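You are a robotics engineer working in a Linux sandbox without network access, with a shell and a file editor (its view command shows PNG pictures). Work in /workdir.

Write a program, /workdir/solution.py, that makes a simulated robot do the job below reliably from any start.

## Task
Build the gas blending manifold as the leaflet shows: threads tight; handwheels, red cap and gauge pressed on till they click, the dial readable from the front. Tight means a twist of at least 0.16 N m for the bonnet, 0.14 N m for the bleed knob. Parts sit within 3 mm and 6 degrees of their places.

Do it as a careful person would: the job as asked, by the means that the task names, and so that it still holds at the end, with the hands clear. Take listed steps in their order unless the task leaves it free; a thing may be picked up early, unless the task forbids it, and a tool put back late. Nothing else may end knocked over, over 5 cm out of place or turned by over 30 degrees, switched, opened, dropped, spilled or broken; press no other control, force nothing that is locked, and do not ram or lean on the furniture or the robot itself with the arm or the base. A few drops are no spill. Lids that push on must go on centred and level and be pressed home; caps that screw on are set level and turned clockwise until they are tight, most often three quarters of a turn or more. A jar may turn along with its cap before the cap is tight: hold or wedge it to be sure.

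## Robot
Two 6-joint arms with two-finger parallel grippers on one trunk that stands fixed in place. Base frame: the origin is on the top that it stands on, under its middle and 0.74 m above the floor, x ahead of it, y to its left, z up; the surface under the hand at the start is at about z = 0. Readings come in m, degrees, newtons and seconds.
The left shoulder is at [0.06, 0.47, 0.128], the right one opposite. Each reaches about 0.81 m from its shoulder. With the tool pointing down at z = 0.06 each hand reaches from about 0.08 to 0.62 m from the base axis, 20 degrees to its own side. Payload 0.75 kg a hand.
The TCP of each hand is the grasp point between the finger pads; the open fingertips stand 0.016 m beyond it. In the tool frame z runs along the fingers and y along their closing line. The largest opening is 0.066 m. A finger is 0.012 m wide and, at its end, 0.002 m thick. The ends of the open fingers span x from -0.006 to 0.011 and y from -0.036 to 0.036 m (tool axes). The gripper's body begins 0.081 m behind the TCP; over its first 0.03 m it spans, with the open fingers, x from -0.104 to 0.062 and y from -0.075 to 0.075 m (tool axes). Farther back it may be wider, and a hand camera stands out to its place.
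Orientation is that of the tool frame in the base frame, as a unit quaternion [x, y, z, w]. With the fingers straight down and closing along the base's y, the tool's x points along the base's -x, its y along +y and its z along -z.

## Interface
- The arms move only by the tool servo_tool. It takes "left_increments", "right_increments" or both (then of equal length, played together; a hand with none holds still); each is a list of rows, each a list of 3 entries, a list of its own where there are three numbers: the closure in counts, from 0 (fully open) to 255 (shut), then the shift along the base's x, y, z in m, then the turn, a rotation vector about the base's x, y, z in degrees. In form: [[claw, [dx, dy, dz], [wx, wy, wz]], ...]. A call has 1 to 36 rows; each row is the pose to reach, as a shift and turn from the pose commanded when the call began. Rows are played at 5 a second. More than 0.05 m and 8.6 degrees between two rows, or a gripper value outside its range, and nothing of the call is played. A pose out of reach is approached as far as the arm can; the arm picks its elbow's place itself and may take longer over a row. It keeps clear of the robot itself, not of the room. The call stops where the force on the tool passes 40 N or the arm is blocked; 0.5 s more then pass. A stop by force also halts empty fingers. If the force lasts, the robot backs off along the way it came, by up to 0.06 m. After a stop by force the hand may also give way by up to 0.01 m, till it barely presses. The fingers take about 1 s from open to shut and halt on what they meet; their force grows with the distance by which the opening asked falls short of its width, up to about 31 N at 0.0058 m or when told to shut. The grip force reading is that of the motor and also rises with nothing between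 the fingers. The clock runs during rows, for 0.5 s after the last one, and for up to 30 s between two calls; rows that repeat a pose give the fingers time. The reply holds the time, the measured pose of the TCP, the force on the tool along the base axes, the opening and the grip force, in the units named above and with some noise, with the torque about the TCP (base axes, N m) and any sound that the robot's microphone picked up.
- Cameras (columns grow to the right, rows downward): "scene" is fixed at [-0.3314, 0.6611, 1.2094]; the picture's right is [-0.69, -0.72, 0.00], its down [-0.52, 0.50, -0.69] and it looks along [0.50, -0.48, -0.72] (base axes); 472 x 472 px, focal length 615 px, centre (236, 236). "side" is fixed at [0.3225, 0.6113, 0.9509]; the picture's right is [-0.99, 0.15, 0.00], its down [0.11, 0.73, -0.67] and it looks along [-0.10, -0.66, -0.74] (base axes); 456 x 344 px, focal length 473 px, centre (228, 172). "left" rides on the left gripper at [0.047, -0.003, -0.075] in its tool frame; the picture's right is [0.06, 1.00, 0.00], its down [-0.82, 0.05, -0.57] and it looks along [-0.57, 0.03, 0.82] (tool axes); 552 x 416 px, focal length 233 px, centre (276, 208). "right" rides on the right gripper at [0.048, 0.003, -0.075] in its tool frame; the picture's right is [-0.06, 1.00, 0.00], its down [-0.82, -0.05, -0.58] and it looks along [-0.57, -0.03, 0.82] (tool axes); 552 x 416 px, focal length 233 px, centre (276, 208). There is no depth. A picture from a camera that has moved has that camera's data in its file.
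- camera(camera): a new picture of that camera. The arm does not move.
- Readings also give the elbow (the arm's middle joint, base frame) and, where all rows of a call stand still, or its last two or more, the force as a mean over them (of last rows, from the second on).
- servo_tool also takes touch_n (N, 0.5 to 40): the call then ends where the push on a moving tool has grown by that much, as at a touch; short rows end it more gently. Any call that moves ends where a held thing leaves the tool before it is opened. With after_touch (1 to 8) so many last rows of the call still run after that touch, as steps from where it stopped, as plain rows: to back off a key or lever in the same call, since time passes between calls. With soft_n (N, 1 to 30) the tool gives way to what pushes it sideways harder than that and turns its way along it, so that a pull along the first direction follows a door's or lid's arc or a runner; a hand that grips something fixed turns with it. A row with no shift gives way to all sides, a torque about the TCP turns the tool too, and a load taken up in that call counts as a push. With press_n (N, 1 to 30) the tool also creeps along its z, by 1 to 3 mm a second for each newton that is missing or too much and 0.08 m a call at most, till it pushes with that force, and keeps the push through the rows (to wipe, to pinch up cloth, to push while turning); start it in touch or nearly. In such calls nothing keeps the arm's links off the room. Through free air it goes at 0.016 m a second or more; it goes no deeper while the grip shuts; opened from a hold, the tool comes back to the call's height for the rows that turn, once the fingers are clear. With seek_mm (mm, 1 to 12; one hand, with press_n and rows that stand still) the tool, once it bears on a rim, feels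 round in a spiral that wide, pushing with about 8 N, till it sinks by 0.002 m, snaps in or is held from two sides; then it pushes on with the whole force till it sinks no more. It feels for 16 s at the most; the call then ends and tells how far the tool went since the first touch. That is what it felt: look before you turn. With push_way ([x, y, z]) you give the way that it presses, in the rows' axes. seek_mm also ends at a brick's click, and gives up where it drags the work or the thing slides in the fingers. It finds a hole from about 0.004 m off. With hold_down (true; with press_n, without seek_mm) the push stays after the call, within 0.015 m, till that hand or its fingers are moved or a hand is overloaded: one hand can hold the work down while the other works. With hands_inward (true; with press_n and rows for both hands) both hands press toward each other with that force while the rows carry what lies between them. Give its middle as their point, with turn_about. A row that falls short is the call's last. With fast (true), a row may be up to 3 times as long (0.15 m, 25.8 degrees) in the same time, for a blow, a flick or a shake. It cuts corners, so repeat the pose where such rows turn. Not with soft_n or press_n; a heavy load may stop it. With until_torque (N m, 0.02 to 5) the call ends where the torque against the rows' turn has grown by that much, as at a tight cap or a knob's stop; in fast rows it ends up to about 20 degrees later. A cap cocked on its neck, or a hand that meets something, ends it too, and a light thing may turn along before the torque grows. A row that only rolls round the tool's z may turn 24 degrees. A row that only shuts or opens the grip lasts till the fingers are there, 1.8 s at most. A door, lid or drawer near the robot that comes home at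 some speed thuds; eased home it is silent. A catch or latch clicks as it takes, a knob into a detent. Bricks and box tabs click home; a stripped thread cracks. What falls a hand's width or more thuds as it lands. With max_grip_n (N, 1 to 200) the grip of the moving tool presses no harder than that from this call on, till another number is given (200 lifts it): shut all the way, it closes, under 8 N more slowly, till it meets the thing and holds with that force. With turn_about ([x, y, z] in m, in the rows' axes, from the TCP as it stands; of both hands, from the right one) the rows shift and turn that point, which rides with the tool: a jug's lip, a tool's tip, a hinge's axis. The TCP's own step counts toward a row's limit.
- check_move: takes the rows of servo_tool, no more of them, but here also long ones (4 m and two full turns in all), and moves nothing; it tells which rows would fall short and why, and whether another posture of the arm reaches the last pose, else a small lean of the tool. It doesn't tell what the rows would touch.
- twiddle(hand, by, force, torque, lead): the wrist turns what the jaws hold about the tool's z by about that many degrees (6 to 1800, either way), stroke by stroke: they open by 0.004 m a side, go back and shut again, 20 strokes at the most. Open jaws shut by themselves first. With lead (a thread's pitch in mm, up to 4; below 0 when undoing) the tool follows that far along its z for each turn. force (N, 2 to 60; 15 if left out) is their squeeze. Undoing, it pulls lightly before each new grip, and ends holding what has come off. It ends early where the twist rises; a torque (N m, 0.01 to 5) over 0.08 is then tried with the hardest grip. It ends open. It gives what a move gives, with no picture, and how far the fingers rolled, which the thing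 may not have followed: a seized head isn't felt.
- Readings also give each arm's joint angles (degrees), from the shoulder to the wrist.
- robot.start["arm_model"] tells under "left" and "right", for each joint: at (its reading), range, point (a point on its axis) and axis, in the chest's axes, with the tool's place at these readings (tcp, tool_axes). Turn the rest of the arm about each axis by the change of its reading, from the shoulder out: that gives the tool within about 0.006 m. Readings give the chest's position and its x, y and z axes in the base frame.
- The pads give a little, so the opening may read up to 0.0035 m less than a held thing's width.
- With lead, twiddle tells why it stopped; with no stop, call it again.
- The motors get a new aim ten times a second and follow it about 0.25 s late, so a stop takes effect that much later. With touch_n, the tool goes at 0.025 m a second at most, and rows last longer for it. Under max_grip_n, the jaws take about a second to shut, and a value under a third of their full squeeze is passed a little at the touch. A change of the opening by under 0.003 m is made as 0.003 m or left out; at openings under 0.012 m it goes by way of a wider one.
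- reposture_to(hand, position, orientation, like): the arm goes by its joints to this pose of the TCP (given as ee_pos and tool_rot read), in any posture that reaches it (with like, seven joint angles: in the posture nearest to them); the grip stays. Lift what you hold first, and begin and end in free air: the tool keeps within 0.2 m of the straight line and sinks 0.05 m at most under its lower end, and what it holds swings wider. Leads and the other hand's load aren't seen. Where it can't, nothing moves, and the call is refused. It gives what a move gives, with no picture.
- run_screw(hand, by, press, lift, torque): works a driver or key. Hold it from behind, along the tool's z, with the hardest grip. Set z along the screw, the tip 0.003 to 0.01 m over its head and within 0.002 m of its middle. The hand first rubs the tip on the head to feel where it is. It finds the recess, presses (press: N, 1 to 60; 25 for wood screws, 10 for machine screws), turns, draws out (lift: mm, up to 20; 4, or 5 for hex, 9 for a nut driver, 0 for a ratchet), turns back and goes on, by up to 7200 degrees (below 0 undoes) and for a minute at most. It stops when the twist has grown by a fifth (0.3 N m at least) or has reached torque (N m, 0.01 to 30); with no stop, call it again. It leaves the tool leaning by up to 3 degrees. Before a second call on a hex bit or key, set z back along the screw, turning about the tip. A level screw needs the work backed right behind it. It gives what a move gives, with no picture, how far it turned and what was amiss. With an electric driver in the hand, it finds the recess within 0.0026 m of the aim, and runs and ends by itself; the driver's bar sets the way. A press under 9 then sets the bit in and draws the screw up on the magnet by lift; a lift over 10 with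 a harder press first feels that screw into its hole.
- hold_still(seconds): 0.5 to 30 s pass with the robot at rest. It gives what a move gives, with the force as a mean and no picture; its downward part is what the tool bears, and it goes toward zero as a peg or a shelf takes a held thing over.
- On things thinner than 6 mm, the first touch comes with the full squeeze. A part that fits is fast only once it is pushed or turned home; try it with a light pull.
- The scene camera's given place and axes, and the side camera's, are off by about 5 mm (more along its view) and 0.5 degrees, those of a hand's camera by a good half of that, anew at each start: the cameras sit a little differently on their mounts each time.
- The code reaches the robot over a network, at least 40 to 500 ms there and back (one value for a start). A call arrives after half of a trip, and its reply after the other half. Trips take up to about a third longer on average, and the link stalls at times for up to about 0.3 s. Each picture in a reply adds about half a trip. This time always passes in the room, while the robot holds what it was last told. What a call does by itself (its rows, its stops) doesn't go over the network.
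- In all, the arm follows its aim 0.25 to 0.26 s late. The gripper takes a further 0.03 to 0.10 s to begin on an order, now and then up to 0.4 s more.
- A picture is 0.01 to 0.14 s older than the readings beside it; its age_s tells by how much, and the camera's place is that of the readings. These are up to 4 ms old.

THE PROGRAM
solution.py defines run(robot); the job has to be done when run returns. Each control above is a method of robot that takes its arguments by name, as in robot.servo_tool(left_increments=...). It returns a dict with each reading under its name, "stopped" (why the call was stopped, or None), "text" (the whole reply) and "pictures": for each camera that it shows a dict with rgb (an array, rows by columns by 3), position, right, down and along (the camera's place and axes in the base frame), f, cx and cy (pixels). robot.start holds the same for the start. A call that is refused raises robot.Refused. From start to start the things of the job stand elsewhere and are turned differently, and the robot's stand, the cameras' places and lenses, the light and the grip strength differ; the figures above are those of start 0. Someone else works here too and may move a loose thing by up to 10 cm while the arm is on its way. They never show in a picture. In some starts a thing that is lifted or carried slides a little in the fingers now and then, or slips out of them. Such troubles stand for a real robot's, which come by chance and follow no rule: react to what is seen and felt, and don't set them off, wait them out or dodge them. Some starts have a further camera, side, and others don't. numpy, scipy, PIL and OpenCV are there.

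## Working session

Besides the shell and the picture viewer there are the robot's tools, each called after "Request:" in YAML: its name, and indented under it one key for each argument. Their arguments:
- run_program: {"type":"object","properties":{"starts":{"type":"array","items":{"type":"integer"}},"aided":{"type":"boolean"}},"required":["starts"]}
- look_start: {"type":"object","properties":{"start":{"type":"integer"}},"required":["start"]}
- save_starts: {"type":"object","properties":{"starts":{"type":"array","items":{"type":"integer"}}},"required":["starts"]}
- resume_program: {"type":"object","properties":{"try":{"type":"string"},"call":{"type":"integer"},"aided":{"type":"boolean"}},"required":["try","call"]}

Start 0 reads:
t: 0.0
left_ee_pos: [0.3954, 0.471, 0.2036]
left_tool_rot: [0.0, 1.0, 0.001, -0.006]
left_contact_force: [0.5, -0.1, 0.3]
left_moment: [0.0, -0.01, 0.02]
left_grip_width: 0.066
left_gripper_force: 0.0
left_joint angles: [-0.1, -3.8, 0.0, 99.2, -0.1, 85.5, -0.2]
left_elbow: [0.099, 0.4701, 0.431]
right_ee_pos: [0.2838, -0.3075, 0.3422]
right_tool_rot: [-0.001, 1.0, -0.004, -0.005]
right_contact_force: [-0.6, -0.6, -0.7]
right_moment: [0.02, -0.02, 0.01]
right_grip_width: 0.066
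right_gripper_force: 0.1
right_joint angles: [36.0, -11.3, 0.0, 80.2, 0.0, 111.9, 35.9]
right_elbow: [0.0598, -0.4701, 0.434]
chest position: [-0.0, 0.0001, 0.1282]
chest axes: [[1.0, 0.0, 0.0], [0.0, 1.0, 0.0], [0.0, 0.0, 1.0]]
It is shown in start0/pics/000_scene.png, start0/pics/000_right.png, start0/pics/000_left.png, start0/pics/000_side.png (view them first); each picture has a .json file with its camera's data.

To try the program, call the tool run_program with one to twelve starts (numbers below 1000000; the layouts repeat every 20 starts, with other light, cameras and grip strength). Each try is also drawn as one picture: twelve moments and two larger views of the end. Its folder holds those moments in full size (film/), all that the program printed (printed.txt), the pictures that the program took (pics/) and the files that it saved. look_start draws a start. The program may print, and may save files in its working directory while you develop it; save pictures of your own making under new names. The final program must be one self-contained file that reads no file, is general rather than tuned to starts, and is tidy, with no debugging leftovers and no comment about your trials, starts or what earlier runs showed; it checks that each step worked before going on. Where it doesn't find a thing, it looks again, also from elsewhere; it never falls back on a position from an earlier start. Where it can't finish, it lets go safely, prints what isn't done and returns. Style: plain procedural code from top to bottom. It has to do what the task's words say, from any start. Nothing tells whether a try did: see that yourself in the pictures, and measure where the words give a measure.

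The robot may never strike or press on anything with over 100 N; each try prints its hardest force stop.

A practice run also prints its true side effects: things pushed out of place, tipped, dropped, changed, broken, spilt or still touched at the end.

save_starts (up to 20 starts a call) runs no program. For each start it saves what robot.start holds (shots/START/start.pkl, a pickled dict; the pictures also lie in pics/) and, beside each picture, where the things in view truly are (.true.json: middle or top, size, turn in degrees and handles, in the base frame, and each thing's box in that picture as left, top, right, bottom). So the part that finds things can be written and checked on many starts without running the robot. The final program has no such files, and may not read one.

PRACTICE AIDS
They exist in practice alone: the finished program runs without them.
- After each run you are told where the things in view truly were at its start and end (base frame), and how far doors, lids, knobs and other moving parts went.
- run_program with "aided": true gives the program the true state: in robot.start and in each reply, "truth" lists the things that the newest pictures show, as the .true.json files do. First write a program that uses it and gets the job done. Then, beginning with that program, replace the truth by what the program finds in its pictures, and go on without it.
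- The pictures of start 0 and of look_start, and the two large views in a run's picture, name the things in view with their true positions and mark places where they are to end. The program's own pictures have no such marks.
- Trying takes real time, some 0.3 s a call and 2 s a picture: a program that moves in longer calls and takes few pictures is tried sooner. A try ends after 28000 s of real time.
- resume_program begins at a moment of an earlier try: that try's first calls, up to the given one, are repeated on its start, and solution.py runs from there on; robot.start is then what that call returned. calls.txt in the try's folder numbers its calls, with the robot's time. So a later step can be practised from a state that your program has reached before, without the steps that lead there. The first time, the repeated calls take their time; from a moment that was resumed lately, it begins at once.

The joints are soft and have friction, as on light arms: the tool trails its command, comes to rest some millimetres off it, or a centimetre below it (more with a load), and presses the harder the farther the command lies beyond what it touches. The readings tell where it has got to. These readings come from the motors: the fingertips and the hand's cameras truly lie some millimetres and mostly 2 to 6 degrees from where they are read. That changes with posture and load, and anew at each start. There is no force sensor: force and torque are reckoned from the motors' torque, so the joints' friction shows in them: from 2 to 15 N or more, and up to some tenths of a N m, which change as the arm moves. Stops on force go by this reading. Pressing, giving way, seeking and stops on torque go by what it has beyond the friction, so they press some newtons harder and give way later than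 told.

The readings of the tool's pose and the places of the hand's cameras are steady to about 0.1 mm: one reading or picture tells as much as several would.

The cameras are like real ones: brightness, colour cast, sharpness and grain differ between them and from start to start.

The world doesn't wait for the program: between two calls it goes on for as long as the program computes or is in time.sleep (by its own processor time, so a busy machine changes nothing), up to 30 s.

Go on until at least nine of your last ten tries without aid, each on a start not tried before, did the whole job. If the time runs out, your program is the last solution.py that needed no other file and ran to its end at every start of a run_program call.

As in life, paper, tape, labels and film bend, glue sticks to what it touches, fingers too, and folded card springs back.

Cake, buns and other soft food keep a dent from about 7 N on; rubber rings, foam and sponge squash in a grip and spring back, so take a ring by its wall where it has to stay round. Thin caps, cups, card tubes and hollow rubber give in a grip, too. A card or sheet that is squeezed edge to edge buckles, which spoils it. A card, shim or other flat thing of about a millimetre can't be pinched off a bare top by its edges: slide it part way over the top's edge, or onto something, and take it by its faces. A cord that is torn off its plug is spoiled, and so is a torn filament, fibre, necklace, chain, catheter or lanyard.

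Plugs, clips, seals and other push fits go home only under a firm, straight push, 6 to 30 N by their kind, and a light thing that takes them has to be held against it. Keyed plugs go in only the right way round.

```bash
cd /workdir; ls -laR . | head -50; cat start0/pics/*.json; nproc; python3 -V; python3 -c "import cv2, scipy, numpy; print(cv2.__version__, scipy.__version__, numpy.__version__)"; pip list 2>/dev/null
```

```text
.:
total 16
drwxr-xr-x  4 agent agent 4096 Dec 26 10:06 .
drwxr-xr-x 22 root  root  4096 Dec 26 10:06 ..
drwxr-xr-x  2 agent agent 4096 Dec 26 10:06 pics
drwxr-xr-x  3 agent agent 4096 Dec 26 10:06 start0

./pics:
total 8
drwxr-xr-x 2 agent agent 4096 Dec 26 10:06 .
drwxr-xr-x 4 agent agent 4096 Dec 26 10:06 ..

./start0:
total 12
drwxr-xr-x 3 agent agent 4096 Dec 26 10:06 .
drwxr-xr-x 4 agent agent 4096 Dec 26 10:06 ..
drwxr-xr-x 2 agent agent 4096 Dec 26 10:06 pics

./start0/pics:
total 1108
drwxr-xr-x 2 agent agent   4096 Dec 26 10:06 .
drwxr-xr-x 3 agent agent   4096 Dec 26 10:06 ..
-rw-r--r-- 1 agent agent    198 Jan  1  1970 000_left.json
-rw-r--r-- 1 agent agent 214024 Jan  1  1970 000_left.png
-rw-r--r-- 1 agent agent    200 Jan  1  1970 000_right.json
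-rw-r--r-- 1 agent agent 310107 Jan  1  1970 000_right.png
-rw-r--r-- 1 agent agent    200 Jan  1  1970 000_scene.json
-rw-r--r-- 1 agent agent 324077 Jan  1  1970 000_scene.png
-rw-r--r-- 1 agent agent    196 Jan  1  1970 000_side.json
-rw-r--r-- 1 agent agent 250450 Jan  1  1970 000_side.png
{"position": [0.3481, 0.4681, 0.2788], "right": [-0.0589, 0.9982, 0.0028], "down": [0.8238, 0.0471, 0.5649], "along": [0.5638, 0.0355, -0.8251], "f": 232.6, "cx": 276.0, "cy": 208.0, "age_s": 0.109}{"position": [0.2379, -0.3047, 0.4171], "right": [0.0587, 0.9983, -0.0085], "down": [0.8221, -0.0435, 0.5675], "along": [0.5662, -0.0404, -0.8233], "f": 232.6, "cx": 276.0, "cy": 208.0, "age_s": 0.11}{"position": [-0.3314, 0.6611, 1.2094], "right": [-0.6904, -0.7234, 0.0], "down": [-0.5236, 0.4996, -0.6901], "along": [0.4993, -0.4764, -0.7237], "f": 614.7, "cx": 236.0, "cy": 236.0, "age_s": 0.123}{"position": [0.3225, 0.6113, 0.9509], "right": [-0.9883, 0.1524, 0.0], "down": [0.113, 0.7325, -0.6713], "along": [-0.1023, -0.6635, -0.7411], "f": 472.6, "cx": 228.0, "cy": 172.0, "age_s": 0.12}2
Python 3.13.15
4.12.0 1.16.1 2.3.5
```

View /workdir/start0/pics/000_scene.png

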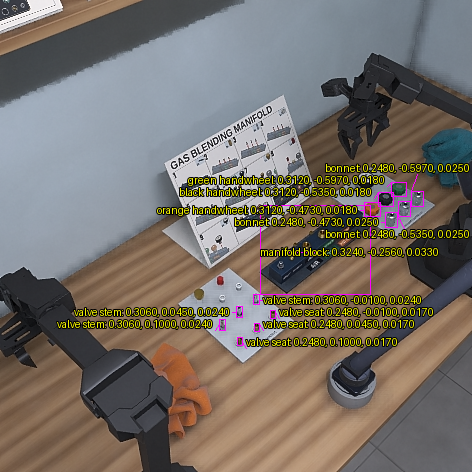

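View /workdir/start0/pics/000_right.png

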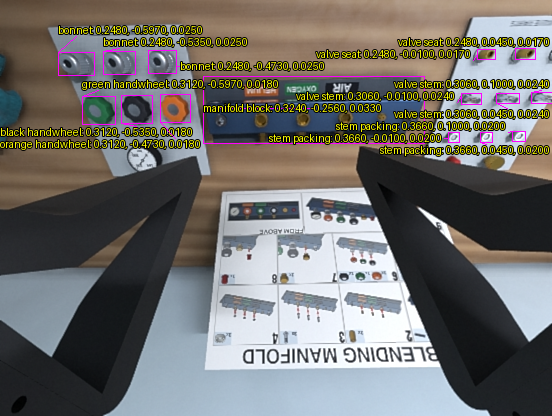

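View /workdir/start0/pics/000_left.png

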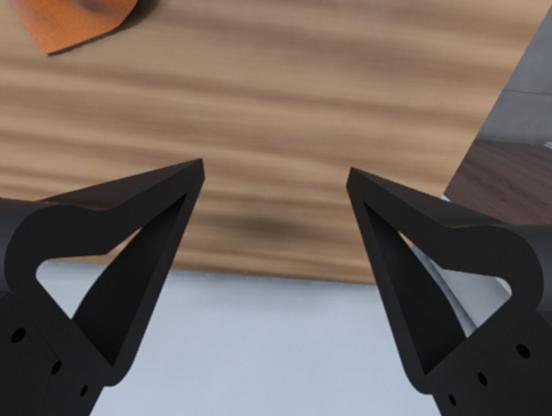

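View /workdir/start0/pics/000_side.png

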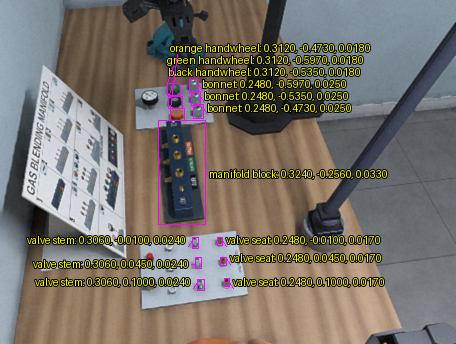

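Request:
save_starts:
  starts: [0,1,2,3,4,5,6,7,8,9,10,11,12,13,14,15,16,17,18,19]

```text
shots/0: start.pkl, pics/000_scene.true.json, pics/000_right.true.json, pics/000_left.true.json, pics/000_side.true.json
shots/1: start.pkl, pics/000_scene.true.json, pics/000_right.true.json, pics/000_left.true.json, pics/000_side.true.json
shots/2: start.pkl, pics/000_scene.true.json, pics/000_right.true.json, pics/000_left.true.json, pics/000_side.true.json
shots/3: start.pkl, pics/000_scene.true.json, pics/000_right.true.json, pics/000_left.true.json, pics/000_side.true.json
shots/4: start.pkl, pics/000_scene.true.json, pics/000_right.true.json, pics/000_left.true.json, pics/000_side.true.json
shots/5: start.pkl, pics/000_scene.true.json, pics/000_right.true.json, pics/000_left.true.json, pics/000_side.true.json
shots/6: start.pkl, pics/000_scene.true.json, pics/000_right.true.json, pics/000_left.true.json, pics/000_side.true.json
shots/7: start.pkl, pics/000_scene.true.json, pics/000_right.true.json, pics/000_left.true.json, pics/000_side.true.json
shots/8: start.pkl, pics/000_scene.true.json, pics/000_right.true.json, pics/000_left.true.json, pics/000_side.true.json
shots/9: start.pkl, pics/000_scene.true.json, pics/000_right.true.json, pics/000_left.true.json, pics/000_side.true.json
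shots/10: start.pkl, pics/000_scene.true.json, pics/000_right.true.json, pics/000_left.true.json, pics/000_side.true.json
shots/11: start.pkl, pics/000_scene.true.json, pics/000_right.true.json, pics/000_left.true.json, pics/000_side.true.json
shots/12: start.pkl, pics/000_scene.true.json, pics/000_right.true.json, pics/000_left.true.json, pics/000_side.true.json
shots/13: start.pkl, pics/000_scene.true.json, pics/000_right.true.json, pics/000_left.true.json, pics/000_side.true.json
shots/14: start.pkl, pics/000_scene.true.json, pics/000_right.true.json, pics/000_left.true.json, pics/000_side.true.json
shots/15: start.pkl, pics/000_scene.true.json, pics/000_right.true.json, pics/000_left.true.json, pics/000_side.true.json
shots/16: start.pkl, pics/000_scene.true.json, pics/000_right.true.json, pics/000_left.true.json, pics/000_side.true.json
shots/17: start.pkl, pics/000_scene.true.json, pics/000_right.true.json, pics/000_left.true.json, pics/000_side.true.json
shots/18: start.pkl, pics/000_scene.true.json, pics/000_right.true.json, pics/000_left.true.json, pics/000_side.true.json
shots/19: start.pkl, pics/000_scene.true.json, pics/000_right.true.json, pics/000_left.true.json, pics/000_side.true.json
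```

```bash
cd /workdir; ls shots/0 shots/0/pics; cat shots/0/pics/000_side.true.json; echo; python3 -c "
import pickle
s=pickle.load(open('shots/0/start.pkl','rb'))
for k,v in s.items():
    if k=='pictures':
        for c,p in v.items(): print(c,{a:(b.shape if hasattr(b,'shape') and b.ndim>1 else b) for a,b in p.items()})
    else: print(k,v)
"
```

```text
shots/0:
pics
start.pkl

shots/0/pics:
000_left.json
000_left.png
000_left.true.json
000_right.json
000_right.png
000_right.true.json
000_scene.json
000_scene.png
000_scene.true.json
000_side.json
000_side.png
000_side.true.json
{"time_s": 0.0, "things": [{"name": "manifold block", "centre": [0.324, -0.256, 0.033], "size": [0.336, 0.096, 0.065], "yaw": -90.0, "tilt": 0, "foot_top_z": [0.0, 0.065], "box": [158, 120, 205, 224]}, {"name": "valve seat", "centre": [0.248, 0.1, 0.017], "size": [0.012, 0.012, 0.019], "yaw": -90.0, "tilt": 0, "foot_top_z": [0.008, 0.027], "box": [224, 278, 229, 286]}, {"name": "valve stem", "centre": [0.306, 0.1, 0.024], "size": [0.014, 0.014, 0.033], "yaw": -90.0, "tilt": 0, "foot_top_z": [0.008, 0.041], "box": [197, 279, 204, 290]}, {"name": "stem packing", "centre": [0.366, 0.1, 0.02], "size": [0.015, 0.015, 0.005], "yaw": -90.0, "tilt": 0, "foot_top_z": [0.017, 0.022]}, {"name": "valve seat", "centre": [0.248, 0.045, 0.017], "size": [0.012, 0.012, 0.019], "yaw": -90.0, "tilt": 0, "foot_top_z": [0.008, 0.027], "box": [220, 257, 226, 265]}, {"name": "valve stem", "centre": [0.306, 0.045, 0.024], "size": [0.014, 0.014, 0.033], "yaw": -90.0, "tilt": 0, "foot_top_z": [0.008, 0.041], "box": [195, 257, 201, 268]}, {"name": "stem packing", "centre": [0.366, 0.045, 0.02], "size": [0.015, 0.015, 0.005], "yaw": -90.0, "tilt": 0, "foot_top_z": [0.017, 0.022]}, {"name": "valve seat", "centre": [0.248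, -0.01, 0.017], "size": [0.012, 0.012, 0.019], "yaw": -90.0, "tilt": 0, "foot_top_z": [0.008, 0.027], "box": [217, 237, 222, 245]}, {"name": "valve stem", "centre": [0.306, -0.01, 0.024], "size": [0.014, 0.014, 0.033], "yaw": -90.0, "tilt": 0, "foot_top_z": [0.008, 0.041], "box": [192, 237, 198, 248]}, {"name": "stem packing", "centre": [0.366, -0.01, 0.02], "size": [0.015, 0.015, 0.005], "yaw": -90.0, "tilt": 0, "foot_top_z": [0.017, 0.022]}, {"name": "bonnet", "centre": [0.248, -0.473, 0.025], "size": [0.026, 0.026, 0.034], "yaw": -90.0, "tilt": 0, "foot_top_z": [0.008, 0.042], "box": [193, 104, 203, 118]}, {"name": "black handwheel", "centre": [0.312, -0.535, 0.018], "size": [0.04, 0.04, 0.02], "yaw": -90.0, "tilt": 0, "foot_top_z": [0.008, 0.028], "box": [168, 96, 182, 108]}, {"name": "bonnet", "centre": [0.248, -0.535, 0.025], "size": [0.026, 0.026, 0.034], "yaw": -90.0, "tilt": 0, "foot_top_z": [0.008, 0.042], "box": [191, 91, 200, 105]}, {"name": "green handwheel", "centre": [0.312, -0.597, 0.018], "size": [0.04, 0.04, 0.02], "yaw": -90.0, "tilt": 0, "foot_top_z": [0.008, 0.028], "box": [167, 83, 180, 95]}, {"name": "bonnet", "centre": [0.248, -0.597, 0.025], "size": [0.026, 0.026, 0.034], "yaw": -90.0, "tilt": 0, "foot_top_z": [0.008, 0.042], "box": [189, 79, 198, 92]}, {"name": "orange handwheel", "centre": [0.312, -0.473, 0.018], "size": [0.04, 0.04, 0.02], "yaw": -90.0, "tilt": 0, "foot_top_z": [0.008, 0.028], "box": [170, 108, 184, 120]}]}
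stopped None
text t: 0.0
left_ee_pos: [0.3954, 0.471, 0.2036]
left_tool_rot: [0.0, 1.0, 0.001, -0.006]
left_contact_force: [0.5, -0.1, 0.3]
left_moment: [0.0, -0.01, 0.02]
left_grip_width: 0.066
left_gripper_force: 0.0
left_joint angles: [-0.1, -3.8, 0.0, 99.2, -0.1, 85.5, -0.2]
left_elbow: [0.099, 0.4701, 0.431]
right_ee_pos: [0.2838, -0.3075, 0.3422]
right_tool_rot: [-0.001, 1.0, -0.004, -0.005]
right_contact_force: [-0.6, -0.6, -0.7]
right_moment: [0.02, -0.02, 0.01]
right_grip_width: 0.066
right_gripper_force: 0.1
right_joint angles: [36.0, -11.3, 0.0, 80.2, 0.0, 111.9, 35.9]
right_elbow: [0.0598, -0.4701, 0.434]
chest position: [-0.0, 0.0001, 0.1282]
chest axes: [[1.0, 0.0, 0.0], [0.0, 1.0, 0.0], [0.0, 0.0, 1.0]]
t 0.0
left_ee_pos [0.3954, 0.471, 0.2036]
left_tool_rot [0.0, 1.0, 0.001, -0.006]
left_contact_force [0.5, -0.1, 0.3]
left_moment [0.0, -0.01, 0.02]
left_grip_width 0.066
left_gripper_force 0.0
left_joint angles [-0.1, -3.8, 0.0, 99.2, -0.1, 85.5, -0.2]
left_elbow [0.099, 0.4701, 0.431]
right_ee_pos [0.2838, -0.3075, 0.3422]
right_tool_rot [-0.001, 1.0, -0.004, -0.005]
right_contact_force [-0.6, -0.6, -0.7]
right_moment [0.02, -0.02, 0.01]
right_grip_width 0.066
right_gripper_force 0.1
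right_joint angles [36.0, -11.3, 0.0, 80.2, 0.0, 111.9, 35.9]
right_elbow [0.0598, -0.4701, 0.434]
chest position [-0.0, 0.0001, 0.1282]
chest axes [[1.0, 0.0, 0.0], [0.0, 1.0, 0.0], [0.0, 0.0, 1.0]]
scene {'position': array([-0.3314,  0.6611,  1.2094]), 'right': array([-0.6904, -0.7234,  0.    ]), 'down': array([-0.5236,  0.4996, -0.6901]), 'along': array([ 0.4993, -0.4764, -0.7237]), 'f': 614.7, 'cx': 236.0, 'cy': 236.0, 'age_s': 0.123, 'rgb': (472, 472, 3)}
right {'position': array([ 0.2379, -0.3047,  0.4171]), 'right': array([ 0.0587,  0.9983, -0.0085]), 'down': array([ 0.8221, -0.0435,  0.5675]), 'along': array([ 0.5662, -0.0404, -0.8233]), 'f': 232.6, 'cx': 276.0, 'cy': 208.0, 'age_s': 0.11, 'rgb': (416, 552, 3)}
left {'position': array([0.3481, 0.4681, 0.2788]), 'right': array([-0.0589,  0.9982,  0.0028]), 'down': array([0.8238, 0.0471, 0.5649]), 'along': array([ 0.5638,  0.0355, -0.8251]), 'f': 232.6, 'cx': 276.0, 'cy': 208.0, 'age_s': 0.109, 'rgb': (416, 552, 3)}
side {'position': array([0.3225, 0.6113, 0.9509]), 'right': array([-0.9883,  0.1524,  0.    ]), 'down': array([ 0.113 ,  0.7325, -0.6713]), 'along': array([-0.1023, -0.6635, -0.7411]), 'f': 472.6, 'cx': 228.0, 'cy': 172.0, 'age_s': 0.12, 'rgb': (344, 456, 3)}
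arm_model {'left': {'at': [-0.14, -3.82, 0.0, 99.16, -0.06, 85.45, -0.18], 'range': [[-175.0, 175.0], [-104.0, 70.0], [0.0, 0.0], [2.0, 178.0], [-175.0, 175.0], [-105.0, 126.0], [-175.0, 175.0]], 'point': [[0.06, 0.47, -0.048], [0.06, 0.47, 0.0], [0.06, 0.47, 0.0], [0.0994, 0.4701, 0.3033], [0.2986, 0.4706, 0.2847], [0.3981, 0.4708, 0.2754], [0.3967, 0.4709, 0.1707]], 'axis': [[0.0, 0.0, -1.0], [-0.0025, 1.0, 0.0], [0.0, 0.0, 0.0], [-0.0025, 1.0, 0.0], [-0.9957, -0.0025, 0.093], [-0.0024, 1.0, 0.0011], [0.0138, -0.0011, 0.9999]], 'slides': [False, False, False, False, False, False, False], 'tcp': [0.3954, 0.4711, 0.0757], 'tool_axes': [[-0.9999, 0.0, 0.013], [0.0001, 1.0, 0.0011], [-0.013, 0.0011, -0.9999]]}, 'right': {'at': [36.03, -11.34, 0.0, 80.24, -0.05, 111.91, 35.85], 'range': [[-175.0, 175.0], [-104.0, 70.0], [0.0, 0.0], [2.0, 178.0], [-175.0, 175.0], [-105.0, 126.0], [-175.0, 175.0]], 'point': [[0.06, -0.47, -0.048], [0.06, -0.47, 0.0], [0.06, -0.47, 0.0], [0.0595, -0.4704, 0.3059], [0.2104, -0.3606, 0.3779], [0.2859, -0.3057, 0.4139], [0.2847, -0.3067, 0.3092]], 'axis': [[0.0, 0.0, 1.0], [-0.5882, 0.8087, 0.0], [0.0, 0.0, 0.0], [-0.5882, 0.8087, 0.0], [0.7545, 0.5487, 0.3601], [-0.5879, 0.8089, -0.0008], [-0.0109, -0.0089, -0.9999]], 'slides': [False, False, False, False, False, False, False], 'tcp': [0.2838, -0.3075, 0.2142], 'tool_axes': [[-0.9999, -0.0019, 0.0101], [-0.002, 1.0, -0.0089], [-0.0101, -0.0089, -0.9999]]}}
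```

```bash
cd /workdir; mkdir -p v; cat > montage.py <<'E'
import pickle,sys,cv2,numpy as np
def mont(ims,cols):
    h=max(i.shape[0] for i in ims);w=max(i.shape[1] for i in ims)
    rows=(len(ims)+cols-1)//cols
    M=np.zeros((h*rows,w*cols,3),np.uint8)
    for k,i in enumerate(ims):
        M[k//cols*h:k//cols*h+i.shape[0],k%cols*w:k%cols*w+i.shape[1]]=i
    return M
if __name__=='__main__':
  for cam in ['scene','right','left','side']:
    ims=[]
    for s in range(20):
        S=pickle.load(open(f'shots/{s}/start.pkl','rb'))
        if cam in S:
            im=S[cam]['rgb'][...,::-1].copy(); cv2.putText(im,str(s),(5,25),0,0.8,(0,255,255),2); ims.append(im)
    cv2.imwrite(f'v/{cam}_a.png',mont(ims[:12],4))
    if ims[12:]: cv2.imwrite(f'v/{cam}_b.png',mont(ims[12:],4))
E
python3 montage.py; python3 -c "
import pickle,json,glob
for s in range(20):
    S=pickle.load(open(f'shots/{s}/start.pkl','rb'))
    T={}
    for f in glob.glob(f'shots/{s}/pics/*.true.json'):
        for t in json.load(open(f))['things']: T[(t['name'],tuple(t['centre']))]=t
    print(s,'side' in S,S['left_ee_pos'],S['right_ee_pos'],S['chest position'], S['right']['f'],S['right']['rgb'].shape)
    b=[t for k,t in T.items() if k[0]=='manifold block']
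    print('   ',b[0]['centre'],b[0]['yaw'],b[0]['size'],sorted(set(k[0] for k in T)))
"
```

```text
Traceback (most recent call last):
  File "/workdir/montage.py", line 16, in <module>
    cv2.imwrite(f'v/{cam}_a.png',mont(ims[:12],4))
                                 ~~~~^^^^^^^^^^^^
  File "/workdir/montage.py", line 3, in mont
    h=max(i.shape[0] for i in ims);w=max(i.shape[1] for i in ims)
ValueError: max() iterable argument is empty
Traceback (most recent call last):
  File "<string>", line 8, in <module>
    print(s,'side' in S,S['left_ee_pos'],S['right_ee_pos'],S['chest position'], S['right']['f'],S['right']['rgb'].shape)
                                                                                ~^^^^^^^^^
KeyError: 'right'
```

View /workdir/v/scene_a.png

```text
The path /workdir/v/scene_a.png does not exist. Please provide a valid path.
```

View /workdir/v/right_a.png

```text
The path /workdir/v/right_a.png does not exist. Please provide a valid path.
```

```bash
cd /workdir; sed -i "s/if cam in S:/S=S['pictures']\n        if cam in S:/" montage.py; python3 montage.py; python3 -c "
import pickle,json,glob
for s in range(20):
    S=pickle.load(open(f'shots/{s}/start.pkl','rb'));P=S['pictures']
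    T={}
    for f in glob.glob(f'shots/{s}/pics/*.true.json'):
        for t in json.load(open(f))['things']: T[(t['name'],tuple(t['centre']))]=t
    print(s,'side' in P,S['left_ee_pos'],S['right_ee_pos'],S['chest position'], P['right']['f'],P['right']['rgb'].shape,P['scene']['rgb'].shape,P['scene']['position'])
    b=[t for k,t in T.items() if k[0]=='manifold block']
    print('   ',b[0]['centre'],b[0]['yaw'],b[0]['size'],sorted(set(k[0] for k in T)))
"
```

```text
0 True [0.3954, 0.471, 0.2036] [0.2838, -0.3075, 0.3422] [-0.0, 0.0001, 0.1282] 232.6 (416, 552, 3) (472, 472, 3) [-0.3314  0.6611  1.2094]
    [0.324, -0.256, 0.033] -90.0 [0.336, 0.096, 0.065] ['black handwheel', 'bonnet', 'green handwheel', 'manifold block', 'orange handwheel', 'stem packing', 'valve seat', 'valve stem']
1 True [0.3967, 0.471, 0.2701] [0.3505, -0.4005, 0.274] [-0.0001, -0.0, 0.128] 232.6 (416, 552, 3) (472, 472, 3) [0.2167 0.8274 0.6786]
    [0.302, -0.249, 0.033] -86.0 [0.336, 0.096, 0.065] ['black handwheel', 'bonnet', 'green handwheel', 'manifold block', 'orange handwheel', 'stem packing', 'valve seat', 'valve stem']
2 True [0.2885, 0.0054, 0.2254] [0.2842, -0.3073, 0.3271] [-0.0002, 0.0, 0.1282] 232.6 (416, 552, 3) (472, 472, 3) [-0.1262  0.5227  0.325 ]
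    [0.294, -0.24, 0.033] -94.0 [0.336, 0.096, 0.065] ['black handwheel', 'bonnet', 'green handwheel', 'manifold block', 'orange handwheel', 'stem packing', 'valve seat', 'valve stem']
3 True [0.2885, 0.0046, 0.2252] [0.3218, -0.3571, 0.257] [-0.0, -0.0, 0.1282] 232.6 (416, 552, 3) (472, 472, 3) [-0.1369  0.1351  0.878 ]
    [0.316, -0.244, 0.033] -77.0 [0.336, 0.096, 0.065] ['black handwheel', 'bonnet', 'green handwheel', 'manifold block', 'orange handwheel', 'stem packing', 'valve seat', 'valve stem']
4 True [0.3957, 0.4691, 0.2034] [0.3054, -0.2862, 0.3329] [-0.0001, 0.0, 0.1279] 232.6 (416, 552, 3) (472, 472, 3) [-0.4212  0.7937  1.0359]
    [0.342, -0.249, 0.033] -89.0 [0.336, 0.096, 0.065] ['black handwheel', 'bonnet', 'green handwheel', 'manifold block', 'orange handwheel', 'stem packing', 'valve seat', 'valve stem']
5 True [0.3948, 0.4693, 0.203] [0.3388, -0.3899, 0.326] [0.0001, 0.0001, 0.128] 232.6 (416, 552, 3) (472, 472, 3) [-0.3854  0.7894  1.0599]
    [0.323, -0.24, 0.033] -90.0 [0.336, 0.096, 0.065] ['black handwheel', 'bonnet', 'green handwheel', 'manifold block', 'orange handwheel', 'stem packing', 'valve seat', 'valve stem']
6 True [0.3961, 0.4712, 0.2644] [0.3176, -0.3632, 0.2691] [0.0001, -0.0, 0.128] 232.6 (416, 552, 3) (472, 472, 3) [-0.1571  0.5684  0.8871]
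    [0.326, -0.249, 0.033] -89.0 [0.336, 0.096, 0.065] ['black handwheel', 'bonnet', 'green handwheel', 'manifold block', 'orange handwheel', 'stem packing', 'valve seat', 'valve stem']
7 True [0.3967, 0.4695, 0.2862] [0.3459, -0.3536, 0.2915] [-0.0001, 0.0001, 0.1281] 232.6 (416, 552, 3) (472, 472, 3) [-0.225   0.3794  0.9936]
    [0.323, -0.242, 0.033] -97.0 [0.336, 0.096, 0.065] ['black handwheel', 'bonnet', 'green handwheel', 'manifold block', 'orange handwheel', 'stem packing', 'valve seat', 'valve stem']
8 True [0.3953, 0.4709, 0.2028] [0.2838, -0.307, 0.3145] [0.0001, -0.0, 0.1281] 232.6 (416, 552, 3) (472, 472, 3) [-0.0968  0.474   0.9937]
    [0.32, -0.238, 0.033] -102.0 [0.336, 0.096, 0.065] ['black handwheel', 'bonnet', 'green handwheel', 'manifold block', 'orange handwheel', 'stem packing', 'valve seat', 'valve stem']
9 True [0.3958, 0.4699, 0.2035] [0.2764, -0.3137, 0.3538] [-0.0, 0.0001, 0.1279] 232.6 (416, 552, 3) (472, 472, 3) [-0.1568  0.4866  0.9581]
    [0.323, -0.247, 0.033] -85.0 [0.336, 0.096, 0.065] ['black handwheel', 'bonnet', 'green handwheel', 'manifold block', 'orange handwheel', 'stem packing', 'valve seat', 'valve stem']
10 True [0.3966, 0.4706, 0.2916] [0.3788, -0.4223, 0.2969] [0.0001, -0.0001, 0.1278] 232.6 (416, 552, 3) (472, 472, 3) [-0.1882  0.4775  0.949 ]
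    [0.338, -0.253, 0.033] -94.0 [0.336, 0.096, 0.065] ['black handwheel', 'bonnet', 'green handwheel', 'manifold block', 'orange handwheel', 'stem packing', 'valve seat', 'valve stem']
11 True [0.397, 0.4709, 0.3008] [0.3513, -0.3892, 0.3052] [0.0001, 0.0002, 0.128] 232.6 (416, 552, 3) (472, 472, 3) [-0.2016  0.2768  1.4555]
    [0.296, -0.241, 0.033] -86.0 [0.336, 0.096, 0.065] ['black handwheel', 'bleed knob', 'bonnet', 'green handwheel', 'manifold block', 'orange handwheel', 'stem packing', 'valve seat', 'valve stem']
12 True [0.3954, 0.4706, 0.2033] [0.2844, -0.3074, 0.3435] [0.0, -0.0, 0.1279] 232.6 (416, 552, 3) (472, 472, 3) [-0.1641  0.5579  0.8975]
    [0.343, -0.242, 0.033] -84.0 [0.336, 0.096, 0.065] ['black handwheel', 'bonnet', 'green handwheel', 'manifold block', 'orange handwheel', 'stem packing', 'valve seat', 'valve stem']
13 True [0.3954, 0.4697, 0.2037] [0.2447, -0.3398, 0.3569] [0.0001, 0.0, 0.1279] 232.6 (416, 552, 3) (472, 472, 3) [-0.3486  0.4792  0.8262]
    [0.329, -0.243, 0.033] -96.0 [0.336, 0.096, 0.065] ['black handwheel', 'bonnet', 'green handwheel', 'manifold block', 'orange handwheel', 'stem packing', 'valve seat', 'valve stem']
14 True [0.3951, 0.4697, 0.2033] [0.2804, -0.3099, 0.3202] [0.0002, 0.0002, 0.1281] 232.6 (416, 552, 3) (472, 472, 3) [ 0.3618 -0.1441  1.562 ]
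    [0.327, -0.241, 0.033] -85.0 [0.336, 0.096, 0.065] ['black handwheel', 'bleed knob', 'bonnet', 'green handwheel', 'manifold block', 'orange handwheel', 'stem packing', 'valve seat', 'valve stem']
15 True [0.3965, 0.4701, 0.2694] [0.3552, -0.4516, 0.2755] [0.0001, -0.0002, 0.1278] 232.6 (416, 552, 3) (472, 472, 3) [-0.3914  0.5058  0.773 ]
    [0.306, -0.238, 0.033] -92.0 [0.336, 0.096, 0.065] ['black handwheel', 'bonnet', 'green handwheel', 'manifold block', 'orange handwheel', 'stem packing', 'valve seat', 'valve stem']
16 True [0.3962, 0.4699, 0.2902] [0.3699, -0.4448, 0.296] [0.0001, -0.0001, 0.1279] 232.6 (416, 552, 3) (472, 472, 3) [-0.2483  0.517   0.8777]
    [0.307, -0.252, 0.033] -92.0 [0.336, 0.096, 0.065] ['black handwheel', 'bonnet', 'green handwheel', 'manifold block', 'orange handwheel', 'stem packing', 'valve seat', 'valve stem']
17 True [0.3964, 0.4708, 0.2602] [0.4125, -0.4193, 0.2657] [-0.0, -0.0001, 0.128] 232.6 (416, 552, 3) (472, 472, 3) [-0.3725  0.5632  0.7115]
    [0.301, -0.249, 0.033] -90.0 [0.336, 0.096, 0.065] ['black handwheel', 'bonnet', 'green handwheel', 'manifold block', 'orange handwheel', 'stem packing', 'valve seat', 'valve stem']
18 True [0.2888, -0.0008, 0.2271] [0.3685, -0.4241, 0.2718] [0.0, -0.0001, 0.1279] 232.6 (416, 552, 3) (472, 472, 3) [ 0.0441 -0.9163  0.7217]
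    [0.304, -0.241, 0.033] -104.0 [0.336, 0.096, 0.065] ['black handwheel', 'bonnet', 'green handwheel', 'manifold block', 'orange handwheel', 'stem packing', 'valve seat', 'valve stem']
19 True [0.3956, 0.4706, 0.2037] [0.2828, -0.3086, 0.321] [0.0001, 0.0, 0.1282] 232.6 (416, 552, 3) (472, 472, 3) [-0.2825  0.5268  0.838 ]
    [0.318, -0.239, 0.033] -80.0 [0.336, 0.096, 0.065] ['black handwheel', 'bonnet', 'green handwheel', 'manifold block', 'orange handwheel', 'stem packing', 'valve seat', 'valve stem']
```

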